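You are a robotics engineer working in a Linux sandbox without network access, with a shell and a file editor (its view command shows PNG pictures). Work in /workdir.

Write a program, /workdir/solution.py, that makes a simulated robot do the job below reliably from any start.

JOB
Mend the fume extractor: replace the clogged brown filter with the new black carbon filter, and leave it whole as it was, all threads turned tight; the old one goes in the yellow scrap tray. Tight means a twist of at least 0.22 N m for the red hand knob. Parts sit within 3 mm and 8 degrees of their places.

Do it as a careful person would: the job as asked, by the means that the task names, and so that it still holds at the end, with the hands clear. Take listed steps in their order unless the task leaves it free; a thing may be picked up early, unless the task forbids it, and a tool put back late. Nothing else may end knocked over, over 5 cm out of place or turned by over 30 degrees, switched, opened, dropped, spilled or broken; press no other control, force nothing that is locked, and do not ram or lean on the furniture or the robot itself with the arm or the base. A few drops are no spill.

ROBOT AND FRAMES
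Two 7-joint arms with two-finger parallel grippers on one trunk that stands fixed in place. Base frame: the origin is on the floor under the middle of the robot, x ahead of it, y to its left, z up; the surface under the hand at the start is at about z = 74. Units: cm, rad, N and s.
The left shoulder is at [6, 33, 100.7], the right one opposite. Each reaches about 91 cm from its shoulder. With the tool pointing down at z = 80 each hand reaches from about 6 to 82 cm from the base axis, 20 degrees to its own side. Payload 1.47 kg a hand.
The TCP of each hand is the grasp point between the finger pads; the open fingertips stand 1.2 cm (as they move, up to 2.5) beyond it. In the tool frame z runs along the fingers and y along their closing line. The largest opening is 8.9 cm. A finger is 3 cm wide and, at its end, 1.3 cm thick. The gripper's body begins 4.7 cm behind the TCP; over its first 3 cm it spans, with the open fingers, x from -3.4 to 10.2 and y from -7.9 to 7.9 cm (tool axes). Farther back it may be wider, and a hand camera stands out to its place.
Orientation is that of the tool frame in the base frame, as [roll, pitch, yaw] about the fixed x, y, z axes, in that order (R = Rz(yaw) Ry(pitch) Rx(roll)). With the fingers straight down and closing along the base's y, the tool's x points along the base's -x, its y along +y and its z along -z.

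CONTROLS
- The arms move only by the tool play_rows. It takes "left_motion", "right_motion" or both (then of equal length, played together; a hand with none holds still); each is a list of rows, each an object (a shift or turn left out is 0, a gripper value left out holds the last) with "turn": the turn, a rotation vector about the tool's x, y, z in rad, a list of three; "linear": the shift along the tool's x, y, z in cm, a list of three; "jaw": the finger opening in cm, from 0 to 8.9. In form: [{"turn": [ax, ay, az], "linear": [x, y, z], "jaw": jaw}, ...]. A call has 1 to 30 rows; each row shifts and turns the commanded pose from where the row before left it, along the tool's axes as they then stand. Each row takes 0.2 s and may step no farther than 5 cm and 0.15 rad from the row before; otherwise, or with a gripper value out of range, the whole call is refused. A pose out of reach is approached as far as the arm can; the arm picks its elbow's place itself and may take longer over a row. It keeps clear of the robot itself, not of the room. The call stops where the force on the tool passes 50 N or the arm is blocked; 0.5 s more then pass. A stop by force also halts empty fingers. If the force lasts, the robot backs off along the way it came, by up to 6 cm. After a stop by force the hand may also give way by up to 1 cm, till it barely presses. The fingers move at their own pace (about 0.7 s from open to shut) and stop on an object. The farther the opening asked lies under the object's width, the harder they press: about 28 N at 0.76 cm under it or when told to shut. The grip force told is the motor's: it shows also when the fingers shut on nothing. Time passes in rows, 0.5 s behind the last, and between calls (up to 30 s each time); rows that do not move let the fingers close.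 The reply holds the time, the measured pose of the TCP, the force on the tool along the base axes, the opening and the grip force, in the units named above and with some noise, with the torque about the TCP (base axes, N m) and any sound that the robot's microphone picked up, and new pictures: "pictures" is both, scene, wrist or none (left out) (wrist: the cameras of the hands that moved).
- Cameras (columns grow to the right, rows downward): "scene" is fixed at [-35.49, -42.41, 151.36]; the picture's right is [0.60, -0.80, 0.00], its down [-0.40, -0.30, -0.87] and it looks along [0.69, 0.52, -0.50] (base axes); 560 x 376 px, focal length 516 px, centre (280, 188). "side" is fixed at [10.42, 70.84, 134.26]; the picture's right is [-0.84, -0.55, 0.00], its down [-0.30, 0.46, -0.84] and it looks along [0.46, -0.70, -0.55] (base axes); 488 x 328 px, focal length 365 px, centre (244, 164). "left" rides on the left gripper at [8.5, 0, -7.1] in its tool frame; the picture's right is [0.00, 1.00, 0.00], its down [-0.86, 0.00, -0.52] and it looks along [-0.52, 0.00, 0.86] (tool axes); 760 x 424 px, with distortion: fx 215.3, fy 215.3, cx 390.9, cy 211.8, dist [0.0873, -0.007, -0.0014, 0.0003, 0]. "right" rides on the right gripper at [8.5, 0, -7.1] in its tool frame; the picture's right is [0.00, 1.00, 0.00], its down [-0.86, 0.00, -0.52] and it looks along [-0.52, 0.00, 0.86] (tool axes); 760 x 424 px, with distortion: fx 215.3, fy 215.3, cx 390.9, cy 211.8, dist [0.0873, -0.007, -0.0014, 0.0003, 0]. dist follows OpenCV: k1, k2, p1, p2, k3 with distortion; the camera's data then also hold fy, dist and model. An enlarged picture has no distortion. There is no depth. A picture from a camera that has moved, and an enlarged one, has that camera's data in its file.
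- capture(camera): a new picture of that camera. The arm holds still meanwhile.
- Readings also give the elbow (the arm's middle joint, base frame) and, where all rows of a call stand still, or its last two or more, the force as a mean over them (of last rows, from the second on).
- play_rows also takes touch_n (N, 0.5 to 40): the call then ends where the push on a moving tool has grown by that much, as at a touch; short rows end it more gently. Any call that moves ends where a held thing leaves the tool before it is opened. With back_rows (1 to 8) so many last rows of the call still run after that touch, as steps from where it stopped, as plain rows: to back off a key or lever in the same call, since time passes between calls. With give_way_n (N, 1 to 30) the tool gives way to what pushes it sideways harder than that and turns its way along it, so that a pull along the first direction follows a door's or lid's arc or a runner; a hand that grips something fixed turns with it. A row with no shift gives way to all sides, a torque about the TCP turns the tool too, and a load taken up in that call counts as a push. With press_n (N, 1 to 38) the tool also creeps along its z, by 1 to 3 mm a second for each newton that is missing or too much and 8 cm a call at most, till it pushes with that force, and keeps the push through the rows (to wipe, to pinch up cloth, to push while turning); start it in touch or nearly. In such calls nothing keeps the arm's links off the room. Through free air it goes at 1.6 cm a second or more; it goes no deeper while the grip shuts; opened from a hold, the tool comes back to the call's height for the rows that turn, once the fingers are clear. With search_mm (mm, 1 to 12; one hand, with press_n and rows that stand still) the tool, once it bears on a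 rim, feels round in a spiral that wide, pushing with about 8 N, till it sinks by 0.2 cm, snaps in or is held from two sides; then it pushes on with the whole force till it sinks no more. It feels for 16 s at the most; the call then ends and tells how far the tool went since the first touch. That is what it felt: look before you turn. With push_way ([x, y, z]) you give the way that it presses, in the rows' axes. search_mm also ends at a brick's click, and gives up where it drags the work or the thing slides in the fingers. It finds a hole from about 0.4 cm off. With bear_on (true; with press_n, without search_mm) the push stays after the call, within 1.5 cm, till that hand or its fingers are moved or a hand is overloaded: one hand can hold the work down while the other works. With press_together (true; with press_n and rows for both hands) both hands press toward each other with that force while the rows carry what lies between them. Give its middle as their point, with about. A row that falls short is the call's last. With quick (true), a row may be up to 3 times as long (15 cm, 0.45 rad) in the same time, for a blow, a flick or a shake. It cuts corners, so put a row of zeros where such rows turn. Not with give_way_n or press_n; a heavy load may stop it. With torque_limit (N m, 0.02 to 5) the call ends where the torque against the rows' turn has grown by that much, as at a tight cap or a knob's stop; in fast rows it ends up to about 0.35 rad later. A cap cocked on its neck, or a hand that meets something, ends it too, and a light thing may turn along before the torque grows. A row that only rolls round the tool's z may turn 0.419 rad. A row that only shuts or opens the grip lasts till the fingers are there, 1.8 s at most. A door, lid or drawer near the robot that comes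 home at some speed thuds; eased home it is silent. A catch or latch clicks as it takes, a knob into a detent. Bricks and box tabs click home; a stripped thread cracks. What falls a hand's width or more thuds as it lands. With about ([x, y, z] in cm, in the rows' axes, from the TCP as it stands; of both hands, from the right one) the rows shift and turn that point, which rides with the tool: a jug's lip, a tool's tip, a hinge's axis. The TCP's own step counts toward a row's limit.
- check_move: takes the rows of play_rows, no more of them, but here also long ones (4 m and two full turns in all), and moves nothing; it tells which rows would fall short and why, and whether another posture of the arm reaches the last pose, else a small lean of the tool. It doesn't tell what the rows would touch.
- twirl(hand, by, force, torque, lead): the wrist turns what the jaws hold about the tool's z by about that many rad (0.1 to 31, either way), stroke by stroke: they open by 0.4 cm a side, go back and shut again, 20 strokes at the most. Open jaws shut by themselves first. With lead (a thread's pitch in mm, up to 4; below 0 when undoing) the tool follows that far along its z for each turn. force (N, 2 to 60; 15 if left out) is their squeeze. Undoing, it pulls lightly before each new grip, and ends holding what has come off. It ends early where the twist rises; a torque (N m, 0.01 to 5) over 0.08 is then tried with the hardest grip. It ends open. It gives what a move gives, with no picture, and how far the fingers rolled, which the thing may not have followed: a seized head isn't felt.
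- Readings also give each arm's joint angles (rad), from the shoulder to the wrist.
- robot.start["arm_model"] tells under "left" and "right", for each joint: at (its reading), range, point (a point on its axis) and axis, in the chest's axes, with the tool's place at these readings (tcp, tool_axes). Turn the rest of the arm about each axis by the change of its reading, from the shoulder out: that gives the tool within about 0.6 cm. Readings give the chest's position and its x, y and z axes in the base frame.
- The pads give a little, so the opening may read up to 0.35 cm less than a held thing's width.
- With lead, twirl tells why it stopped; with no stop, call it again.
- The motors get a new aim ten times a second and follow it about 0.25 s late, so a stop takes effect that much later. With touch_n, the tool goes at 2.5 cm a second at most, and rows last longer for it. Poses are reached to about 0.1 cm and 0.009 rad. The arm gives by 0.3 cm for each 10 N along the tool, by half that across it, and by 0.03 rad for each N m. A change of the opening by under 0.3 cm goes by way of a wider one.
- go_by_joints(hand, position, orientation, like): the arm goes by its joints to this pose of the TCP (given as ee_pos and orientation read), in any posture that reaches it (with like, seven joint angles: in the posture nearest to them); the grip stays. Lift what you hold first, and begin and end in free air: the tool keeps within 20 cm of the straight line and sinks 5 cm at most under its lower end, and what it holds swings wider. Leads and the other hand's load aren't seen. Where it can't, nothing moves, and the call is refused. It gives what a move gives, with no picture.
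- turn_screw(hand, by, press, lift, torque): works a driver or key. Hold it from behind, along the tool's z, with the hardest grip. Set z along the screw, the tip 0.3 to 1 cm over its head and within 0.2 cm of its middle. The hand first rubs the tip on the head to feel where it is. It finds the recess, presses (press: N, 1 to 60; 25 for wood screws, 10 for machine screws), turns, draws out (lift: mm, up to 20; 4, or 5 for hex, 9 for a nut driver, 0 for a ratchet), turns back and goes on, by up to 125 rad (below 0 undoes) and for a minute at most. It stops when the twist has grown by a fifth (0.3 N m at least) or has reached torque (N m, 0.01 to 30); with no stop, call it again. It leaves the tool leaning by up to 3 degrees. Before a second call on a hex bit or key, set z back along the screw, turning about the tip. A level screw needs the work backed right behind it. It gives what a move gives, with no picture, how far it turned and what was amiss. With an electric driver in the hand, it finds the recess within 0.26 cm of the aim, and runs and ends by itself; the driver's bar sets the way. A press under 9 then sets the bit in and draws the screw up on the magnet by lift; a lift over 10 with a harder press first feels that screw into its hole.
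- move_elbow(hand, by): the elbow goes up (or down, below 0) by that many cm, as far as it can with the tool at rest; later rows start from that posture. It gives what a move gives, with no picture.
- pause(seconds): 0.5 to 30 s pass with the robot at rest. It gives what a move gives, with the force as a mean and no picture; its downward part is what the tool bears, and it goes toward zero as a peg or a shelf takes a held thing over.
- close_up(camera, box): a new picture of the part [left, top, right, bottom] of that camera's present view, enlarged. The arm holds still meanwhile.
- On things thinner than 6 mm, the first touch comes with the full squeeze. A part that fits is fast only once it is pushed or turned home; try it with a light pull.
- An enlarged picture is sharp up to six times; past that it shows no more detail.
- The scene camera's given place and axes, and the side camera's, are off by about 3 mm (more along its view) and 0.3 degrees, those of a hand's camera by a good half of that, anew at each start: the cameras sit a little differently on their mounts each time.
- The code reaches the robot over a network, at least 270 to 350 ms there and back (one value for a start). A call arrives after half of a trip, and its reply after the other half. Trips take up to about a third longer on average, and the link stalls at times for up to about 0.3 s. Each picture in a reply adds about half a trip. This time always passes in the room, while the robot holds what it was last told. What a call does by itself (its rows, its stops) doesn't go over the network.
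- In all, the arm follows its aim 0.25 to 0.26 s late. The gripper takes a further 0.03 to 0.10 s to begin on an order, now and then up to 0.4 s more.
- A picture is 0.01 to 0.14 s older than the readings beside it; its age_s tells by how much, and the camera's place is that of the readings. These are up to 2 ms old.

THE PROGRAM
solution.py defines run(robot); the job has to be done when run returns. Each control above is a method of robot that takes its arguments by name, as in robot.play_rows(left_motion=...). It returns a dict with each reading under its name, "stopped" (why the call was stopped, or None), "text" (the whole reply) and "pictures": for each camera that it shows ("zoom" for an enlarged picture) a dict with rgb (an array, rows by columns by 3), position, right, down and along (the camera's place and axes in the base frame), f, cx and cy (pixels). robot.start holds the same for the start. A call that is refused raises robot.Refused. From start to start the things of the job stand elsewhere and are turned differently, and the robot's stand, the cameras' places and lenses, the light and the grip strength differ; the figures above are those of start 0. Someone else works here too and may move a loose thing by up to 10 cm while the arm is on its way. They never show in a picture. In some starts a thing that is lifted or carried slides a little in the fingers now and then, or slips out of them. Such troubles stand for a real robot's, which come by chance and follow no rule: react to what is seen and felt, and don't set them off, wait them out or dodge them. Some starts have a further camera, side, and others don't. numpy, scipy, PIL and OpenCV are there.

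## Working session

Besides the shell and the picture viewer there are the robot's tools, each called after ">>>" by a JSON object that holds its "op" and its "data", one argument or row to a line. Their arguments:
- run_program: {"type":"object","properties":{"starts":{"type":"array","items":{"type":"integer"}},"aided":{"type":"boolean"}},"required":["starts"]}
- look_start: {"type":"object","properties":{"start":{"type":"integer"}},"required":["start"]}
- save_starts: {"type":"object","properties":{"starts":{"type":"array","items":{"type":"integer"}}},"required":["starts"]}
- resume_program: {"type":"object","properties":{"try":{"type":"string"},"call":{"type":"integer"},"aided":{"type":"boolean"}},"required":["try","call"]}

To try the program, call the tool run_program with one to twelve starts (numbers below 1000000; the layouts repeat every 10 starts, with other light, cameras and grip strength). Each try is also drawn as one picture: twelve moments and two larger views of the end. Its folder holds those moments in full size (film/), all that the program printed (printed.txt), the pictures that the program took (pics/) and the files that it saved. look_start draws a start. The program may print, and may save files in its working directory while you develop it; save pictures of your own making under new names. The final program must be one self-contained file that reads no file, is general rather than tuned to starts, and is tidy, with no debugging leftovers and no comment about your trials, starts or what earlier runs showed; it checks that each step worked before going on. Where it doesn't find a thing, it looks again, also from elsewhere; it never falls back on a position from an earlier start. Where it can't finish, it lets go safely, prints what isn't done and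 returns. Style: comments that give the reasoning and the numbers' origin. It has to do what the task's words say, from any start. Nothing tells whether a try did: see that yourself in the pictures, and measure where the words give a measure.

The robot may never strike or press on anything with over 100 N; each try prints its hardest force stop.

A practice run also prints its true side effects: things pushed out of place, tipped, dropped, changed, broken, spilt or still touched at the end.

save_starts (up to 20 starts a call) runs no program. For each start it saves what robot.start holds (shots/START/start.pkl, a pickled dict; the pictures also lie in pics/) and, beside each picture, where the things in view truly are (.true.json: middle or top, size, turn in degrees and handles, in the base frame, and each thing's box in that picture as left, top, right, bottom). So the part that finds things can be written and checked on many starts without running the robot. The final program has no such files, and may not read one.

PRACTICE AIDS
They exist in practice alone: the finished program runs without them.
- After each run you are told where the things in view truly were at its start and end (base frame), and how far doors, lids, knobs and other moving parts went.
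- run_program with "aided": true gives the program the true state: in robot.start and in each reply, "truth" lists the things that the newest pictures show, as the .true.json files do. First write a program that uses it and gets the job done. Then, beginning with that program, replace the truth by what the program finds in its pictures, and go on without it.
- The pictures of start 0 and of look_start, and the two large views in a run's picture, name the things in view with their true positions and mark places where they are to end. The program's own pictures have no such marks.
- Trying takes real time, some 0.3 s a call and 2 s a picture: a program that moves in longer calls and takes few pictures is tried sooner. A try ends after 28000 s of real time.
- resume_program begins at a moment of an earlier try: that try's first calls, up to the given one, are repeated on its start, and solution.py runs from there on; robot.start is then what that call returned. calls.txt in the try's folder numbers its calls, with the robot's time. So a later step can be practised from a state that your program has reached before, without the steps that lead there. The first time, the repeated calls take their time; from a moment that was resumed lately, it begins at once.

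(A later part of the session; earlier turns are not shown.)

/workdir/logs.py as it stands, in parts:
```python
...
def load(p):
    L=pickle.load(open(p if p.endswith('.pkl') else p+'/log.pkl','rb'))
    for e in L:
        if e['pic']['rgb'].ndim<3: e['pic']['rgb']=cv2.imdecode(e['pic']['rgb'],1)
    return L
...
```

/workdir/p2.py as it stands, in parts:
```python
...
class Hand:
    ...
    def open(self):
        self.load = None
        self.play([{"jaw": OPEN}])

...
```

>>> {"op": "run_program", "data": {
  "starts": [20,21,23,24,26,27,28,29],
  "aided": true
}}

```text
start 20: the program ran to its end; ended at 980 s after 477 calls; force stops 0; side effects: none; picture: runs/009_start20/film.png
truly, at the start (base frame, cm): black carbon filter middle [47.7, -1.9, 75.3], turned 130.0 degrees; wire guard middle [60.5, 11.0, 83.0], turned -90.0 degrees; red hand knob middle [60.5, 11.0, 85.5], turned -90.0 degrees; clogged brown filter middle [60.5, 11.0, 81.9], turned -90.0 degrees; fume scrap top [46.5, 27.5, 74.4], turned -90.0 degrees; yellow scrap tray middle [46.5, 27.5, 75.5], turned -90.0 degrees; brown probe block middle [39.7, -20.5, 75.2], turned -84.0 degrees; brown probe block middle [39.7, -25.3, 75.2], turned -90.0 degrees; brown probe block middle [39.7, -30.1, 75.2], turned -83.0 degrees; white end stop middle [58.0, -23.0, 75.6], turned -90.0 degrees; clear press plate middle [48.5, -30.0, 75.6], turned -90.0 degrees
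truly, at the end (base frame, cm): black carbon filter middle [60.5, 11.0, 81.9], turned 128.0 degrees; wire guard middle [60.6, 11.1, 83.0], turned -90.0 degrees; red hand knob middle [50.3, 1.5, 75.7], turned 87.0 degrees; clogged brown filter middle [46.7, 27.7, 75.7], turned -95.0 degrees; fume scrap top [46.5, 27.5, 74.4], turned -90.0 degrees; brown probe block middle [39.7, -20.5, 75.2], turned -84.0 degrees; yellow scrap tray middle [46.5, 27.5, 75.5], turned -90.0 degrees; white end stop middle [58.0, -23.0, 75.6], turned -90.0 degrees; brown probe block middle [39.7, -25.3, 75.2], turned -90.0 degrees; clear press plate middle [48.5, -30.0, 75.6], turned -90.0 degrees; white end stop middle [66.2, -24.0, 75.6], turned 90.0 degrees; brown probe block middle [39.7, -30.1, 75.2], turned -83.0 degrees; leaflet middle [83.6, 10.8, 87.3], turned -98.0 degrees; brown probe block middle [39.7, -44.5, 75.2], turned -92.0 degrees; brown probe block middle [39.7, -39.7, 75.2], turned -89.0 degrees; brown probe block middle [39.7, -34.9, 75.2], turned -96.0 degrees
! drop
Trying again: the red hand knob slipped out of the fingers.
Trying again: the hand did not get where it was sent.
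! drop
Trying again: the wire guard slipped out of the fingers.
! drop
Trying again: the brown filter slipped out of the fingers.
! drop
Trying again: the black filter slipped out of the fingers.
! drop
Trying again: the wire guard slipped out of the fingers.
! drop
Trying again: the red hand knob slipped out of the fingers.
Stopped: the red hand knob slipped out of the fingers. Not done: tightening the knob, clearing the hand.

start 21: the program ran to its end; ended at 892 s after 332 calls; force stops 0; side effects: none; picture: runs/009_start21/film.png
truly, at the start (base frame, cm): black carbon filter middle [42.2, -21.0, 75.3], turned 21.0 degrees; wire guard middle [55.5, -4.0, 83.0], turned -90.0 degrees; red hand knob middle [55.5, -4.0, 85.5], turned -90.0 degrees; clogged brown filter middle [55.5, -4.0, 81.9], turned -90.0 degrees; fume scrap top [41.5, 12.5, 74.4], turned -90.0 degrees; yellow scrap tray middle [41.5, 12.5, 75.5], turned -90.0 degrees; brown probe block middle [34.7, -35.5, 75.2], turned -84.0 degrees
truly, at the end (base frame, cm): black carbon filter middle [55.6, -4.0, 81.9], turned 17.0 degrees; wire guard middle [55.6, -4.0, 83.0], turned -89.0 degrees; red hand knob middle [55.5, -4.0, 85.4], turned 39.0 degrees; clogged brown filter middle [41.5, 12.6, 75.7], turned -90.0 degrees; fume scrap top [41.5, 12.5, 74.4], turned -90.0 degrees; yellow scrap tray middle [41.5, 12.5, 75.5], turned -90.0 degrees; leaflet middle [79.2, -10.9, 87.3], turned -95.0 degrees; brown probe block middle [34.7, -35.5, 75.2], turned -84.0 degrees
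! drop
Trying again: the red hand knob slipped out of the fingers.
! drop
Trying again: the wire guard slipped out of the fingers.
! drop
Trying again: the brown filter slipped out of the fingers.
! drop
Trying again: the black filter slipped out of the fingers.
! drop
Trying again: the wire guard slipped out of the fingers.
! drop
Trying again: the red hand knob slipped out of the fingers.
Done: the black filter is in, the knob is tight and the brown filter lies in the tray.

start 23: the program ran to its end; ended at 541 s after 120 calls; force stops 0; side effects: fume guard on the floor; picture: runs/009_start23/film.png
truly, at the start (base frame, cm): black carbon filter middle [46.8, -7.8, 75.3], turned -49.0 degrees; wire guard middle [55.5, 6.0, 83.0], turned -90.0 degrees; red hand knob middle [55.5, 6.0, 85.5], turned -90.0 degrees; clogged brown filter middle [55.5, 6.0, 81.9], turned -90.0 degrees; fume scrap top [41.5, 22.5, 74.4], turned -90.0 degrees; brown probe block middle [34.7, -25.5, 75.2], turned -84.0 degrees; brown probe block middle [34.7, -30.3, 75.2], turned -90.0 degrees; white end stop middle [53.0, -28.0, 75.6], turned -90.0 degrees; clear press plate middle [43.5, -35.0, 75.6], turned -90.0 degrees; brown probe block middle [34.7, -35.1, 75.2], turned -83.0 degrees; yellow scrap tray middle [41.5, 22.5, 75.5], turned -90.0 degrees; white end stop middle [61.2, -29.0, 75.6], turned 90.0 degrees; brown probe block middle [34.7, -39.9, 75.2], turned -96.0 degrees
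truly, at the end (base frame, cm): black carbon filter middle [46.8, -7.8, 75.3], turned -49.0 degrees; wire guard middle [28.5, 8.1, 1.5], turned 63.0 degrees; red hand knob middle [60.9, 19.2, 75.0], turned -40.0 degrees; clogged brown filter middle [55.5, 6.0, 81.9], turned -90.0 degrees; fume scrap top [41.5, 22.6, 74.4], turned -91.0 degrees; leaflet middle [76.1, 8.0, 87.3], turned -84.0 degrees; yellow scrap tray middle [41.5, 22.6, 75.5], turned -91.0 degrees; brown probe block middle [34.7, -44.7, 75.2], turned -89.0 degrees; brown probe block middle [34.7, -49.5, 75.2], turned -92.0 degrees; brown probe block middle [34.7, -39.9, 75.2], turned -96.0 degrees; brown probe block middle [34.7, -35.1, 75.2], turned -83.0 degrees; brown probe block middle [34.7, -30.3, 75.2], turned -90.0 degrees; clear press plate middle [43.5, -35.0, 75.6], turned -90.0 degrees; sample strip middle [43.5, -56.5, 75.5], turned -90.0 degrees; brown probe block middle [34.7, -25.5, 75.2], turned -84.0 degrees
! drop
Trying again: the red hand knob slipped out of the fingers.
! drop
Trying again: the wire guard slipped out of the fingers.
Stopped: the wire guard is not to be found within reach. Not done: taking off the guard, putting the brown filter in the tray, fitting the black filte

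start 24: the program ran to its end; ended at 352 s after 104 calls; force stops 0; side effects: none; picture: runs/009_start24/film.png
truly, at the start (base frame, cm): black carbon filter middle [55.6, -19.8, 75.3], turned 151.0 degrees; wire guard middle [65.5, -4.0, 83.0], turned -90.0 degrees; red hand knob middle [65.5, -4.0, 85.5], turned -90.0 degrees; clogged brown filter middle [65.5, -4.0, 81.9], turned -90.0 degrees; fume scrap top [51.5, 12.5, 74.4], turned -90.0 degrees; brown probe block middle [44.7, -35.5, 75.2], turned -84.0 degrees; brown probe block middle [44.7, -40.3, 75.2], turned -90.0 degrees; yellow scrap tray middle [51.5, 12.5, 75.5], turned -90.0 degrees; brown probe block middle [44.7, -45.1, 75.2], turned -83.0 degrees; clear press plate middle [53.5, -45.0, 75.6], turned -90.0 degrees; white end stop middle [63.0, -38.0, 75.6], turned -90.0 degrees; brown probe block middle [44.7, -49.9, 75.2], turned -96.0 degrees
truly, at the end (base frame, cm): black carbon filter middle [62.6, -21.2, 75.3], turned 151.0 degrees; wire guard middle [65.5, -4.0, 83.0], turned -90.0 degrees; red hand knob middle [62.4, -18.0, 76.8], turned 132.0 degrees; clogged brown filter middle [65.5, -4.0, 81.9], turned -90.0 degrees; fume scrap top [51.5, 12.5, 74.4], turned -90.0 degrees; white end stop middle [63.0, -38.0, 75.6], turned -90.0 degrees; white end stop middle [71.2, -39.0, 75.6], turned 90.0 degrees; leaflet middle [86.6, -7.8, 87.3], turned -101.0 degrees; brown probe block middle [44.7, -35.5, 75.2], turned -84.0 degrees; clear press plate middle [53.5, -45.0, 75.6], turned -90.0 degrees; brown probe block middle [44.7, -40.3, 75.2], turned -90.0 degrees; brown probe block middle [44.7, -45.1, 75.2], turned -83.0 degrees; yellow scrap tray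 middle [51.5, 12.5, 75.5], turned -90.0 degrees; brown probe block middle [44.7, -49.9, 75.2], turned -96.0 degrees; brown probe block middle [44.7, -54.7, 75.2], turned -89.0 degrees
! drop
Trying again: the red hand knob slipped out of the fingers.
Trying again: the fingers missed the red hand knob.
Stopped: the hand did not get where it was sent. Not done: taking off the knob, taking off the guard, putting the brown filter in the tray, fitting th

start 26: the program ran to its end; ended at 304 s after 85 calls; force stops 0; side effects: fume knob on the floor; picture: runs/009_start26/film.png
truly, at the start (base frame, cm): black carbon filter middle [42.8, -2.3, 75.3], turned 72.0 degrees; wire guard middle [55.5, 6.0, 83.0], turned -90.0 degrees; red hand knob middle [55.5, 6.0, 85.5], turned -90.0 degrees; clogged brown filter middle [55.5, 6.0, 81.9], turned -90.0 degrees; fume scrap top [41.5, 22.5, 74.4], turned -90.0 degrees; yellow scrap tray middle [41.5, 22.5, 75.5], turned -90.0 degrees; brown probe block middle [34.7, -25.5, 75.2], turned -84.0 degrees; brown probe block middle [34.7, -30.3, 75.2], turned -90.0 degrees; white end stop middle [53.0, -28.0, 75.6], turned -90.0 degrees; clear press plate middle [43.5, -35.0, 75.6], turned -90.0 degrees; brown probe block middle [34.7, -35.1, 75.2], turned -83.0 degrees
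truly, at the end (base frame, cm): black carbon filter middle [42.8, -2.3, 75.3], turned 72.0 degrees; wire guard middle [55.6, 6.0, 83.0], turned -90.0 degrees; red hand knob middle [93.7, -42.2, 1.0], turned 108.0 degrees; clogged brown filter middle [55.5, 6.0, 81.9], turned -90.0 degrees; fume scrap top [41.4, 22.8, 74.4], turned -92.0 degrees; leaflet middle [90.4, -0.5, 87.3], turned -90.0 degrees; brown probe block middle [34.7, -44.7, 75.2], turned -89.0 degrees; brown probe block middle [34.7, -39.9, 75.2], turned -96.0 degrees; brown probe block middle [34.7, -49.5, 75.2], turned -92.0 degrees; brown probe block middle [34.7, -35.1, 75.2], turned -83.0 degrees; brown probe block middle [34.7, -30.3, 75.2], turned -90.0 degrees; clear press plate middle [43.5, -35.0, 75.6], turned -90.0 degrees; sample strip middle [43.5, -56.5, 75.5], turned -90.0 degrees; brown probe block middle [34.7, -25.5, 75.2], turned -84.0 degrees
! drop
Trying again: the red hand knob slipped out of the fingers.
Trying again: the hand did not get where it was sent.
Stopped: the hand did not get where it was sent. Not done: taking off the knob, taking off the guard, putting the brown filter in the tray, fitting th

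start 27: the program ran to its end; ended at 553 s after 179 calls; force stops 0; side effects: none; picture: runs/009_start27/film.png
truly, at the start (base frame, cm): black carbon filter middle [45.7, -9.6, 75.3], turned 133.0 degrees; wire guard middle [60.5, -4.0, 83.0], turned -90.0 degrees; red hand knob middle [60.5, -4.0, 85.5], turned -90.0 degrees; clogged brown filter middle [60.5, -4.0, 81.9], turned -90.0 degrees; fume scrap top [46.5, 12.5, 74.4], turned -90.0 degrees; brown probe block middle [39.7, -35.5, 75.2], turned -84.0 degrees; yellow scrap tray middle [46.5, 12.5, 75.5], turned -90.0 degrees; brown probe block middle [39.7, -40.3, 75.2], turned -90.0 degrees; white end stop middle [58.0, -38.0, 75.6], turned -90.0 degrees; brown probe block middle [39.7, -45.1, 75.2], turned -83.0 degrees; clear press plate middle [48.5, -45.0, 75.6], turned -90.0 degrees; brown probe block middle [39.7, -49.9, 75.2], turned -96.0 degrees
truly, at the end (base frame, cm): black carbon filter middle [45.7, -9.6, 75.3], turned 133.0 degrees; wire guard middle [60.5, -4.0, 83.0], turned -90.0 degrees; red hand knob middle [75.9, -17.5, 75.0], turned 92.0 degrees; clogged brown filter middle [60.5, -4.0, 81.9], turned -90.0 degrees; fume scrap top [46.5, 12.5, 74.4], turned -90.0 degrees; yellow scrap tray middle [46.5, 12.5, 75.5], turned -90.0 degrees; leaflet middle [90.3, -4.6, 87.3], turned -84.0 degrees
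! drop
Trying again: the red hand knob slipped out of the fingers.
Trying again: the hand did not get where it was sent.
Trying again: the hand did not get where it was sent.
Trying again: the hand did not get where it was sent.
Trying again: the hand did not get where it was sent.
Trying again: the hand did not get where it was sent.
Stopped: the red hand knob is not to be found within reach. Not done: taking off the knob, taking off the guard, putting the brown filter in the tray,

start 28: the program ran to its end; ended at 490 s after 189 calls; force stops 0; side effects: fume filter on the floor; fume worn was dropped, not set down; picture: runs/009_start28/film.png
truly, at the start (base frame, cm): black carbon filter middle [43.0, -20.6, 75.3], turned 82.0 degrees; wire guard middle [60.5, -9.0, 83.0], turned -90.0 degrees; red hand knob middle [60.5, -9.0, 85.5], turned -90.0 degrees; clogged brown filter middle [60.5, -9.0, 81.9], turned -90.0 degrees; fume scrap top [46.5, 7.5, 74.4], turned -90.0 degrees; yellow scrap tray middle [46.5, 7.5, 75.5], turned -90.0 degrees; brown probe block middle [39.7, -40.5, 75.2], turned -84.0 degrees; brown probe block middle [39.7, -45.3, 75.2], turned -90.0 degrees; white end stop middle [58.0, -43.0, 75.6], turned -90.0 degrees; brown probe block middle [39.7, -50.1, 75.2], turned -83.0 degrees; clear press plate middle [48.5, -50.0, 75.6], turned -90.0 degrees; brown probe block middle [39.7, -54.9, 75.2], turned -96.0 degrees
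truly, at the end (base frame, cm): black carbon filter middle [23.7, -11.1, 4.5], turned 114.0 degrees; wire guard middle [44.1, -7.7, 75.4], turned -90.0 degrees; red hand knob middle [43.4, -37.1, 75.0], turned 128.0 degrees; clogged brown filter middle [48.1, 6.0, 75.7], turned -88.0 degrees; fume scrap top [46.5, 7.5, 74.4], turned -90.0 degrees; yellow scrap tray middle [46.5, 7.5, 75.5], turned -90.0 degrees; leaflet middle [79.8, -17.8, 87.3], turned -89.0 degrees
! drop
Trying again: the red hand knob slipped out of the fingers.
! drop
Trying again: the wire guard slipped out of the fingers.
! drop
Trying again: the brown filter slipped out of the fingers.
! drop
Trying again: the black filter slipped out of the fingers.
Stopped: the black filter is not to be found within reach. Not done: fitting the black filter, fitting the guard, tightening the knob, clearing the ha

start 29: the program ran to its end; ended at 316 s after 87 calls; force stops 0; side effects: none; picture: runs/009_start29/film.png
truly, at the start (base frame, cm): black carbon filter middle [51.6, -22.7, 75.3], turned 94.0 degrees; wire guard middle [60.5, -4.0, 83.0], turned -90.0 degrees; red hand knob middle [60.5, -4.0, 85.5], turned -90.0 degrees; clogged brown filter middle [60.5, -4.0, 81.9], turned -90.0 degrees; fume scrap top [46.5, 12.5, 74.4], turned -90.0 degrees; yellow scrap tray middle [46.5, 12.5, 75.5], turned -90.0 degrees; brown probe block middle [39.7, -35.5, 75.2], turned -84.0 degrees; brown probe block middle [39.7, -40.3, 75.2], turned -90.0 degrees
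truly, at the end (base frame, cm): black carbon filter middle [51.6, -22.7, 75.3], turned 94.0 degrees; wire guard middle [60.5, -4.0, 83.0], turned -90.0 degrees; red hand knob middle [66.1, -17.1, 75.0], turned 38.0 degrees; clogged brown filter middle [60.5, -4.0, 81.9], turned -90.0 degrees; fume scrap top [46.5, 12.5, 74.4], turned -90.0 degrees; leaflet middle [83.6, -10.2, 87.3], turned -108.0 degrees; white end stop middle [66.2, -39.0, 75.6], turned 90.0 degrees; white end stop middle [58.0, -38.0, 75.6], turned -90.0 degrees; brown probe block middle [39.7, -35.5, 75.2], turned -84.0 degrees; clear press plate middle [48.5, -45.0, 75.6], turned -90.0 degrees; brown probe block middle [39.7, -40.3, 75.2], turned -90.0 degrees; yellow scrap tray middle [46.5, 12.5, 75.5], turned -90.0 degrees; brown probe block middle [39.7, -45.1, 75.2], turned -83.0 degrees; brown probe block middle [39.7, -49.9, 75.2], turned -96.0 degrees
! drop
Stopped: the rows must be a list of 1 to 30 entries. Not done: taking off the knob, taking off the guard, putting the brown filter in the tray, fittin
```

```bash
cd /workdir; for s in 20 24 26 27; do echo == $s; grep -n -A22 -m1 '! drop' runs/009_start$s/trace.txt | cut -c1-215; done
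```

```text
== 20
19:! drop red hand knob [ -0. -12.  16.] row 1
20-Trying again: the red hand knob slipped out of the fingers.
21-57  266.9 let_go
22-   58  268.1 play_ [60.52, -2.29, 89.94] F [-0.8, -0.2, -0.5] gap 5.54 j [0.3, 0.7, 0.3, 1.2, -0.2, 1.2, -1.2] 
23-61  271.8 survey tray [46.51 27.57 74.07] 90 [46.5, 27.5, 75.5]
24-64  275.9 scan red hand knob 0.79 [68.52 -1.14 75.3 ] tilt 24.6 spin 92  TRUE [68.5, -1.1, 75.3] 24 145.0
25-64  275.9 see red hand knob [68.52 -1.14 75.3 ] tilt 24.6 spin 92  TRUE [68.5, -1.1, 75.3] 24 145.0
26-      check left hand would fall short: row 1, 2 (row 1: the arm is stretched; short by 0.5 cm and 0.017 rad; no clear posture reaches the last pose from here)
27-      check left hand would fall short: row 4, 5 (row 4: the arm is stretched; short by 2.2 cm and 0.244 rad; no clear posture reaches the last pose from here; it does with the tool turned by [-0.14, -0.506, 0.0]
28-      check left hand would fall short: row 1, 2 (row 1: the arm is stretched; short by 3.2 cm and 0.157 rad; no clear posture reaches the last pose from here)
29-      check left hand would fall short: row 3, 4, 5 (row 3: the arm is stretched; short by 0.6 cm and 0.07 rad; no clear posture reaches the last pose from here)
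30-72  287.4 see red hand knob [68.81 -1.1  75.18] tilt 9.8 spin 26  TRUE [68.8, -1.1, 75.1] 10 146.0
31-72  287.4 pick red hand knob
32-Trying again: the hand did not get where it was sent.
33-74  290.7 let_go
34-   75  291.7 play_ [68.3, -1.37, 88.5] F [0.3, -0.5, -0.4] gap 5.54 j [0.5, 1.2, 0.2, 0.4, -0.2, 1.6, 0.3] 
35-79  299.6 survey tray [46.51 27.71 74.07] 0 [46.5, 27.5, 75.5]
36-83  306.6 see red hand knob [68.82 -1.1  75.21] tilt 9.9 spin 31  TRUE [68.8, -1.1, 75.1] 10 146.0
37-83  306.6 pick red hand knob
38-   87  312.7 play_ [68.29, -1.1, 77.05] F [-1.0, 0.3, 2.4] gap 5.54 j [0.4, 1.0, 0.1, 1.2, -0.2, 0.8, -0.2] 
39-   90  316.4 play_ [68.74, -1.12, 76.92] F [0.9, 1.4, 2.1] gap 3.57 j [0.4, 1.0, 0.1, 1.2, -0.2, 0.8, -0.2] 
40-91  317.8 park
41-92  317.8 check_grip held [-0.3   0.08  2.84] [68.94 -1.1  76.98] tilt 0.5 spin 29  TRUE [69.0, -1.1, 77.0] 0 147.0
== 24
23:! drop red hand knob [ 0. -0. 16.] row 1
24-Trying again: the red hand knob slipped out of the fingers.
25-78  306.4 let_go
26-   79  307.7 play_ [60.68, -9.68, 90.16] F [0.2, 0.6, 0.1] gap 5.48 j [-0.1, 0.5, 0.6, 1.6, -0.3, 1.1, -2.4] 
27-82  311.3 survey tray [51.49 12.5  74.01] 90 [51.5, 12.5, 75.5]
28-84  314.4 scan red hand knob 0.81 [ 62.16 -18.64  77.  ] tilt 89.7 spin -90  TRUE [62.2, -18.8, 76.7] 90 131.0
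29-84  314.4 see red hand knob [ 62.16 -18.64  77.  ] tilt 89.7 spin -90  TRUE [62.2, -18.8, 76.7] 90 131.0
30-89  328.7 see red hand knob [ 62.17 -18.82  76.74] tilt 90.0 spin -99  TRUE [62.2, -18.8, 76.7] 90 131.0
31-89  328.7 pick red hand knob
32-   92  333.5 play_ [62.05, -19.03, 78.8] F [-0.4, -0.4, 3.3] gap 5.54 j [0.5, 0.6, -0.3, 1.8, 0.3, 0.8, 2.5] 
33-   100  344.8 play_ [61.85, -18.3, 78.66] F [-6.4, 2.0, 28.1] gap 4.66 j [0.5, 0.6, -0.3, 1.8, 0.3, 0.8, 2.5] 
34-Trying again: the fingers missed the red hand knob.
35-100  344.8 let_go
36-   101  347.1 play_ [62.1, -18.29, 79.07] F [0.1, -0.2, 0.8] gap 5.43 j [0.5, 0.6, -0.3, 1.8, 0.3, 0.8, 2.5] 
37-Stopped: the hand did not get where it was sent. Not done: taking off the knob, taking off the guard, putting the brown filter in the tray, fitting the black filter, fitting the guard, tightening the knob, cleari
38-102  349.4 let_go
39-   103  350.5 play_ [61.53, -18.79, 88.7] F [-0.4, -0.5, -0.8] gap 5.43 j [0.5, 0.5, -0.3, 1.7, 0.2, 1.1, 2.5] 
== 26
18:! drop red hand knob [ 0. -0. 16.] row 15
19-Trying again: the red hand knob slipped out of the fingers.
20-55  258.8 let_go
21-   56  260.1 play_ [48.22, 6.99, 90.05] F [0.4, -0.4, 0.5] gap 5.47 j [0.5, 0.2, 0.0, 2.0, 0.0, 1.0, 0.4] 
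22-59  266.3 survey tray [41.57 22.83 73.96] 88 [41.4, 22.8, 75.5]
23-61  269.0 scan red hand knob 
24-61  269.0 see red hand knob None
25-63  272.3 scan red hand knob 0.76 [75.29 19.39 78.6 ] tilt 52.5 spin 10  TRUE [93.7, -42.2, 1.0] 180 108.0 | 0.64 [88.8   5.06 74.33] tilt 107.1 spin 156  TRUE [93.7, -42.2, 1.0] 180 108.0
26-67  284.9 scan red hand knob 
27-67  284.9 see red hand knob None
28-      check left hand would fall short: row 1, 2 (row 1: the arm is stretched; short by 1.9 cm and 0.052 rad; no clear posture reaches the last pose from here)
29-      check left hand would fall short: row 3, 4, 5 (row 3: the arm is stretched; short by 4.6 cm and 0.471 rad; no clear posture reaches the last pose from here)
30-      check left hand would fall short: row 1, 2 (row 1: the arm is stretched; short by 4.4 cm and 0.175 rad; no clear posture reaches the last pose from here)
31-      check left hand would fall short: row 2, 3, 4, 5 (row 2: the arm is stretched; short by 0.3 cm and 0.035 rad; no clear posture reaches the last pose from here)
32-      check left hand would fall short: row 2 (row 2: the arm is stretched; short by 9.1 cm and 0.297 rad; no clear posture reaches the last pose from here)
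33-      check left hand would fall short: row 3, 4, 5 (row 3: the arm is stretched; short by 4.1 cm and 0.419 rad; no clear posture reaches the last pose from here)
34-      check left hand would fall short: row 1, 2 (row 1: the arm is stretched; short by 5.9 cm and 0.279 rad; no clear posture reaches the last pose from here)
35-      check left hand would fall short: row 2, 3, 4, 5 (row 2: the arm is stretched; short by 1.0 cm and 0.105 rad; no clear posture reaches the last pose from here)
36-      check left hand would fall short: row 2, 3, 4, 5 (row 2: the arm is stretched; short by 0.7 cm and 0.07 rad; no clear posture reaches the last pose from here)
37-      check left hand would fall short: row 2 (row 2: the arm is stretched; short by 3.1 cm and 0.105 rad; no clear posture reaches the last pose from here)
38-Trying again: the hand did not get where it was sent.
39-81  297.7 let_go
40-   82  298.7 play_ [84.39, 5.6, 81.35] F [-25.7, -12.0, 31.2] gap 5.99 j [0.2, 1.2, 0.2, 1.2, 0.0, -0.2, -0.2] 
== 27
20:! drop red hand knob [  6. -13.  16.] row 4
21-Trying again: the red hand knob slipped out of the fingers.
22-63  285.9 let_go
23-   64  287.1 play_ [66.57, -16.94, 81.37] F [-0.1, 0.2, -0.2] gap 5.49 j [0.3, 0.7, -0.1, 1.5, 0.1, 0.9, 1.0] 
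24-67  295.5 survey tray [46.62 12.62 73.98] 90 [46.5, 12.5, 75.5]
25-69  298.7 scan red hand knob 
26-69  298.7 see red hand knob None
27-72  303.4 scan red hand knob 
28-73  303.4 scan red hand knob 
29-74  303.4 scan red hand knob 
30-76  313.6 scan red hand knob 0.82 [ 76.51 -18.4   72.88] tilt 26.4 spin -33  TRUE [75.9, -17.5, 75.0] 180 92.0
31-Trying again: the hand did not get where it was sent.
32-78  325.6 let_go
33-   79  326.8 play_ [74.6, -17.46, 92.55] F [0.1, 0.7, 0.3] gap 5.49 j [0.2, 1.2, -0.1, 0.4, 0.1, 1.6, 0.9] 
34-81  333.1 survey tray [46.62 12.62 73.98] 0 [46.5, 12.5, 75.5]
35-83  336.3 scan red hand knob 
36-83  336.3 see red hand knob None
37-85  339.5 scan red hand knob 
38-86  339.5 scan red hand knob 
39-87  339.5 scan red hand knob 
40-89  349.9 scan red hand knob 0.76 [ 76.36 -18.21  73.69] tilt 32.5 spin 21  TRUE [75.9, -17.5, 75.0] 180 92.0
41-Trying again: the hand did not get where it was sent.
42-91  362.0 let_go
```

```bash
cd /workdir; tail -75 runs/009_start20/trace.txt | cut -c1-190 | head -48; for s in 20 21 23 24 26 27 28; do grep -A8 '! drop' runs/009_start$s/trace.txt | grep -E 'drop|see' | awk '/drop/{print; n=0} /see/{if(n++==0) print}' | cut -c1-130; done
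```

```text
365  763.5 check_grip held [-1.05 -0.03  0.68] [51.8   0.93 78.  ] tilt 87.7 spin 50  TRUE [51.8, 0.9, 77.9] 90 88.0
365  763.5 park
366  763.5 check_grip held [-1.03  0.01  0.68] [51.8   0.84 78.01] tilt 88.3 spin 69  TRUE [51.8, 0.9, 77.9] 90 88.0
   369  781.8 play_ [49.35, 1.68, 77.17] F [0.0, 0.4, 0.4] gap 3.59 j [1.8, 1.0, -1.1, 2.0, -2.7, -0.0, -2.4] stopped in row 13 (left hand): the force on the tool changed by as much as was a
   370  783.0 play_ [49.39, 1.57, 77.16] F [-0.4, -0.2, 0.3] gap 5.46 j [1.8, 1.0, -1.1, 2.0, -2.7, -0.0, -2.4] 
371  784.6 set_down [50.50725105  1.48532504 74.06669408] True
376  790.7 see red hand knob [50.2   1.17 75.89] tilt 89.9 spin 40  TRUE [50.2, 1.2, 75.8] 90 87.0
376  790.7 pick red hand knob
   380  796.4 play_ [49.55, 1.3, 77.24] F [0.5, -0.8, 0.2] gap 5.46 j [1.5, 0.8, -0.9, 1.8, -2.7, -0.3, -2.7] 
   384  801.3 play_ [49.49, 1.17, 77.2] F [0.5, -0.5, 0.2] gap 3.48 j [1.5, 0.8, -0.9, 1.8, -2.7, -0.3, -2.7] 
385  802.7 fit
386  802.7 check_grip held [-1.07  0.    1.01] [50.13  0.95 77.78] tilt 89.7 spin 124  TRUE [50.2, 1.0, 77.8] 90 87.0
386  802.7 park
387  802.7 check_grip held [-1.07 -0.02  1.01] [50.13  0.97 77.77] tilt 89.7 spin 116  TRUE [50.2, 1.0, 77.8] 90 87.0
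   390  815.8 play_ [49.51, 1.61, 77.2] F [-1.3, 0.5, -0.4] gap 3.48 j [1.4, 0.8, -0.9, 1.8, -2.7, -0.3, -2.7] stopped in row 14 (left hand): the force on the tool changed by as much as was 
   391  817.0 play_ [49.62, 1.63, 77.2] F [-0.4, 0.0, -0.3] gap 5.48 j [1.4, 0.8, -0.9, 1.8, -2.7, -0.3, -2.7] 
392  818.8 set_down [50.50725105  1.48532504 74.06669408] True
394  818.8 see red hand knob [50.22  1.6  75.79] tilt 89.9 spin 159  TRUE [50.2, 1.6, 75.7] 90 87.0
394  818.8 pick red hand knob
   397  823.6 play_ [49.58, 1.75, 77.17] F [1.2, 0.0, -0.3] gap 5.48 j [1.4, 0.8, -0.9, 1.8, -2.7, -0.3, -2.7] 
   400  827.5 play_ [49.49, 1.73, 77.15] F [0.2, -0.1, 0.1] gap 3.5 j [1.4, 0.8, -0.9, 1.8, -2.7, -0.3, -2.7] 
401  829.0 fit
402  829.0 check_grip held [-1.06 -0.02  0.97] [50.15  1.58 77.8 ] tilt 89.8 spin 88  TRUE [50.2, 1.6, 77.8] 90 88.0
402  829.0 park
403  829.0 check_grip held [-1.06 -0.01  0.97] [50.15  1.57 77.8 ] tilt 89.8 spin 87  TRUE [50.2, 1.6, 77.8] 90 88.0
   406  847.5 play_ [49.53, 1.58, 77.15] F [-0.1, -0.2, 0.8] gap 3.5 j [1.4, 0.8, -0.9, 1.8, -2.7, -0.3, -2.7] stopped in row 13 (left hand): the force on the tool changed by as much as was 
   407  848.7 play_ [49.53, 1.58, 77.15] F [-0.2, 0.1, 0.1] gap 5.47 j [1.4, 0.8, -0.9, 1.8, -2.7, -0.3, -2.7] 
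408  850.4 set_down [50.50725105  1.48532504 74.06669408] True
410  850.4 see red hand knob [50.25  1.56 75.79] tilt 90.0 spin 100  TRUE [50.3, 1.5, 75.7] 90 88.0
410  850.4 pick red hand knob
   413  855.1 play_ [49.54, 1.57, 77.26] F [-0.1, 0.2, 0.2] gap 5.47 j [1.4, 0.8, -0.9, 1.8, -2.7, -0.3, -2.7] 
   415  857.9 play_ [49.53, 1.56, 77.27] F [-0.2, -0.1, 0.0] gap 3.46 j [1.4, 0.8, -0.9, 1.8, -2.7, -0.3, -2.7] 
416  859.4 fit
417  859.4 check_grip held [-1.1  -0.01  1.1 ] [50.2   1.55 77.83] tilt 89.7 spin 87  TRUE [50.2, 1.5, 77.8] 90 88.0
417  859.4 park
418  859.4 check_grip held [-1.08  0.01  1.07] [50.21  1.53 77.86] tilt 89.8 spin 86  TRUE [50.2, 1.5, 77.8] 90 88.0
   421  879.3 play_ [49.59, 1.57, 77.26] F [0.4, -0.8, 0.5] gap 3.46 j [1.4, 0.8, -0.8, 1.8, -2.7, -0.3, -2.7] stopped in row 14 (left hand): the force on the tool changed by as much as was 
   422  880.6 play_ [49.59, 1.57, 77.25] F [-0.3, -0.1, 0.8] gap 5.47 j [1.4, 0.8, -0.8, 1.8, -2.7, -0.3, -2.7] 
423  882.4 set_down [50.50725105  1.48532504 74.06669408] True
425  882.4 see red hand knob [50.29  1.51 75.81] tilt 89.9 spin 100  TRUE [50.3, 1.5, 75.7] 90 88.0
425  882.4 pick red hand knob
   428  887.2 play_ [49.57, 1.58, 77.3] F [0.7, 0.2, 0.0] gap 5.47 j [1.4, 0.8, -0.9, 1.8, -2.7, -0.3, -2.7] 
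   434  894.7 play_ [49.65, 1.55, 77.24] F [0.2, -0.8, -0.6] gap 3.48 j [1.4, 0.8, -0.8, 1.8, -2.7, -0.3, -2.7] 
435  896.1 fit
436  896.1 check_grip held [-1.13  0.03  0.97] [50.23  1.47 77.8 ] tilt 89.8 spin 126  TRUE [50.3, 1.5, 77.8] 90 88.0
436  896.1 park
437  896.1 check_grip held [-1.12 -0.01  0.96] [50.24  1.51 77.81] tilt 89.9 spin 141  TRUE [50.3, 1.5, 77.8] 90 88.0
   440  916.5 play_ [49.61, 1.57, 77.2] F [-0.2, 0.5, 1.0] gap 3.48 j [1.4, 0.8, -0.8, 1.8, -2.7, -0.3, -2.7] stopped in row 13 (left hand): the force on the tool changed by as much as was a
! drop red hand knob [ -0. -12.  16.] row 1
64  275.9 see red hand knob [68.52 -1.14 75.3 ] tilt 24.6 spin 92  TRUE [68.5, -1.1, 75.3] 24 145.0
! drop wire guard [-0. -0. 18.] row 1
139  410.4 see wire guard [57.56 11.2  82.88] tilt 11.1 spin 25  TRUE [57.6, 11.2, 82.8] 11 -95.0
! drop brown filter [-0.  0. 11.] row 5
182  477.7 see brown filter [60.39 10.96 82.1 ] tilt 0.2 spin 3  TRUE [60.5, 11.0, 81.9] 0 -96.0
! drop black filter [-13. -13.   6.] row 0
225  537.4 see black filter [47.62 -2.03 75.49] tilt 0.2 spin 27  TRUE [47.7, -2.0, 75.3] 0 129.0
! drop wire guard [-17.  -0.  18.] row 1
272  601.8 see wire guard [46.39 11.26 75.44] tilt 0.3 spin 35  TRUE [46.4, 11.3, 75.4] 0 -85.0
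! drop red hand knob [ -3. -22.  16.] row 2
329  686.9 see red hand knob [53.62 -5.77 75.04] tilt 179.3 spin 29  TRUE [53.6, -5.8, 75.0] 180 -145.0
! drop red hand knob [  6. -13.  16.] row 1
63  288.0 see red hand knob None
! drop wire guard [-0. -0. 18.] row 8
95  347.9 see wire guard None
! drop brown filter [ 0.  0. 11.] row 3
121  404.5 see brown filter [55.41 -3.96 82.03] tilt 0.2 spin -49  TRUE [55.5, -4.0, 81.9] 0 -90.0
! drop black filter [-13. -17.   6.] row 5
166  467.6 see black filter [ 41.88 -21.34  75.42] tilt 0.1 spin -53  TRUE [42.0, -21.4, 75.3] 0 17.0
! drop wire guard [-17.  -1.  18.] row 1
213  532.3 see wire guard [42.14 -4.26 75.41] tilt 0.5 spin 24  TRUE [42.1, -4.2, 75.4] 0 -96.0
! drop red hand knob [  6. -13.  16.] row 2
268  625.0 see red hand knob None
! drop red hand knob [ 6. 13.  8.] row 3
67  279.7 see red hand knob [60.64 18.94 75.65] tilt 38.0 spin -49  TRUE [60.9, 19.2, 75.0] 0 -40.0
! drop wire guard [-0.  0. 18.] row 4
94  330.1 see wire guard None
! drop red hand knob [ 0. -0. 16.] row 1
84  314.4 see red hand knob [ 62.16 -18.64  77.  ] tilt 89.7 spin -90  TRUE [62.2, -18.8, 76.7] 90 131.0
! drop red hand knob [ 0. -0. 16.] row 15
61  269.0 see red hand knob None
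! drop red hand knob [  6. -13.  16.] row 4
69  298.7 see red hand knob None
! drop red hand knob [-0.  0. 16.] row 3
67  280.9 see red hand knob None
! drop wire guard [-0. -0. 18.] row 8
97  330.6 see wire guard None
! drop brown filter [-0. -0. 17.] row 9
127  392.4 see brown filter None
! drop black filter [-18. -11.  17.] row 6
160  439.0 see black filter None
```

```bash
cd /workdir; for s in 22 25; do grep -B6 -A3 LOST runs/007_start$s/trace.txt | cut -c1-420; done; python3 - <<'EOF'
import pickle,numpy as np
st=pickle.load(open('/workdir/shots/0/start.pkl','rb'))
m=st['arm_model']['right']
print(m.keys() if isinstance(m,dict) else m)
print(m)
EOF
```

```text
 268.2 grip           [60.52, 5.99, 84.45] [3.14, 0.0, -2.841] F [-0.12, -0.01, 0.18] M [0.02, 0.03, -0.03] gap 2.28 28.0 j4,7 1.571 -2.162 
 270.9 lift           [60.43, 5.9, 90.31] [-3.14, 0.002, -2.841] F [0.5, -0.5, -0.9] M [0.02, 0.05, 0.02] gap 2.28 28.1 j4,7 1.51 -2.187 
       clogged brown filter [60.4, 5.9, 87.8] -90.0 0 [86.4, 89.1]
 274.7 carry          [47.77, 21.17, 90.27] [-3.14, 0.005, -2.841] F [-0.5, -0.1, -0.6] M [0.01, 0.02, 0.01] gap 0.0 19.8 j4,7 2.285 -2.592 stopped in row 6 (left hand): the held thing left the tool; the commanded pose is now the 
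 274.7 SHORT          [47.77, 21.17, 90.27] [-3.14, 0.005, -2.841] F [-0.5, -0.1, -0.6] M [0.01, 0.02, 0.01] gap 0.0 19.8 j4,7 2.285 -2.592 stopped in row 6 (left hand): the held thing left the tool; the commanded pose is now the 
 276.3 play           [47.81, 21.07, 90.29] [-3.138, 0.005, -2.843] F [0.05, -0.03, 0.13] M [0.01, -0.04, -0.01] gap 0.0 20.7 j4,7 2.281 -2.59 
LOST ['clock: 276.3', "left joints allow a turn about the tool's z of: [0.349, -5.585]"]
 280.6 play           [47.81, 21.08, 90.29] [-3.138, 0.005, -2.843] F [-0.1, -0.1, 0.24] M [-0.01, 0.02, -0.03] gap 5.49 0.1 j4,7 2.281 -2.59 
[0.002, 0.291, 0.723, 1.539, -0.194, 1.389, -2.101]
       clogged brown filter [48.1, 19.4, 77.1] -108.0 15 [74.0, 80.2]
 349.1 settle 3       [63.59, -5.04, 78.53] [-3.142, -0.002, -2.841] F [-0.3, -0.6, 0.7] M [0.01, 0.0, 0.01] gap 5.46 0.1 j4,7 1.033 -2.068 
       wire guard [63.6, -5.0, 75.4] -90.0 0 [73.9, 76.9]
 351.1 grip           [63.62, -5.05, 78.58] [-3.137, 0.007, -2.841] F [0.08, -0.3, 0.87] M [0.04, 0.04, 0.02] gap 2.28 27.4 j4,7 1.054 -2.061 
 352.4 lift           [63.52, -4.94, 80.52] [3.138, -0.002, -2.841] F [0.3, -0.1, -0.3] M [0.02, -0.03, -0.01] gap 2.28 28.1 j4,7 1.026 -2.073 
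       wire guard [63.6, -4.9, 77.4] -91.0 1 [75.8, 78.9]
 354.7 up             [63.5, -4.85, 90.91] [-3.14, 0.0, -2.842] F [-0.3, 0.8, 0.9] M [-0.05, 0.03, -0.02] gap 0.02 18.8 j4,7 0.874 -2.107 
LOST ['clock: 354.7', "left joints allow a turn about the tool's z of: [1.047, -5.411]"]
 359.0 play           [63.51, -4.85, 90.82] [-3.14, 0.0, -2.842] F [-0.21, -0.01, 0.1] M [-0.02, -0.02, -0.01] gap 5.54 0.1 j4,7 0.873 -2.107 
 361.3 SHORT          [63.42, -4.92, 97.91] [-3.135, 0.002, -2.841] F [0.2, 0.6, 0.7] M [0.01, -0.01, 0.03] gap 5.54 0.1 j4,7 0.363 -2.182 
EXC SystemError('short')
dict_keys(['at', 'range', 'point', 'axis', 'slides', 'tcp', 'tool_axes'])
{'at': [0.91019, -0.28379, -0.23754, 1.84429, -0.06597, 1.57341, -2.45969], 'range': [[-3.05433, 3.05433], [-2.02458, 2.05949], [-3.05433, 3.05433], [-0.05236, 3.15905], [-3.05433, 3.05433], [-1.65806, 3.10669], [-3.05433, 3.05433]], 'point': [[6.0, -33.0, 0.0], [6.0, -33.0, 0.0], [0.97, -39.48, 28.13], [4.95, -36.37, 29.56], [31.85, -15.2, 37.38], [31.85, -15.2, 37.38], [37.75, -10.41, 27.68]], 'axis': [[0.0, 0.0, 1.0], [-0.7896, 0.6136, 0.0], [-0.1718, -0.2211, 0.96], [-0.6288, 0.7748, 0.0659], [0.7766, 0.63, 0.0027], [-0.63, 0.7766, -0.0001], [0.0001, 0.0, -1.0]], 'slides': [False, False, False, False, False, False, False], 'tcp': [37.75, -10.41, 12.7], 'tool_axes': [[-1.0, 0.0002, -0.0001], [0.0002, 1.0, 0.0], [0.0001, 0.0, -1.0]]}
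```

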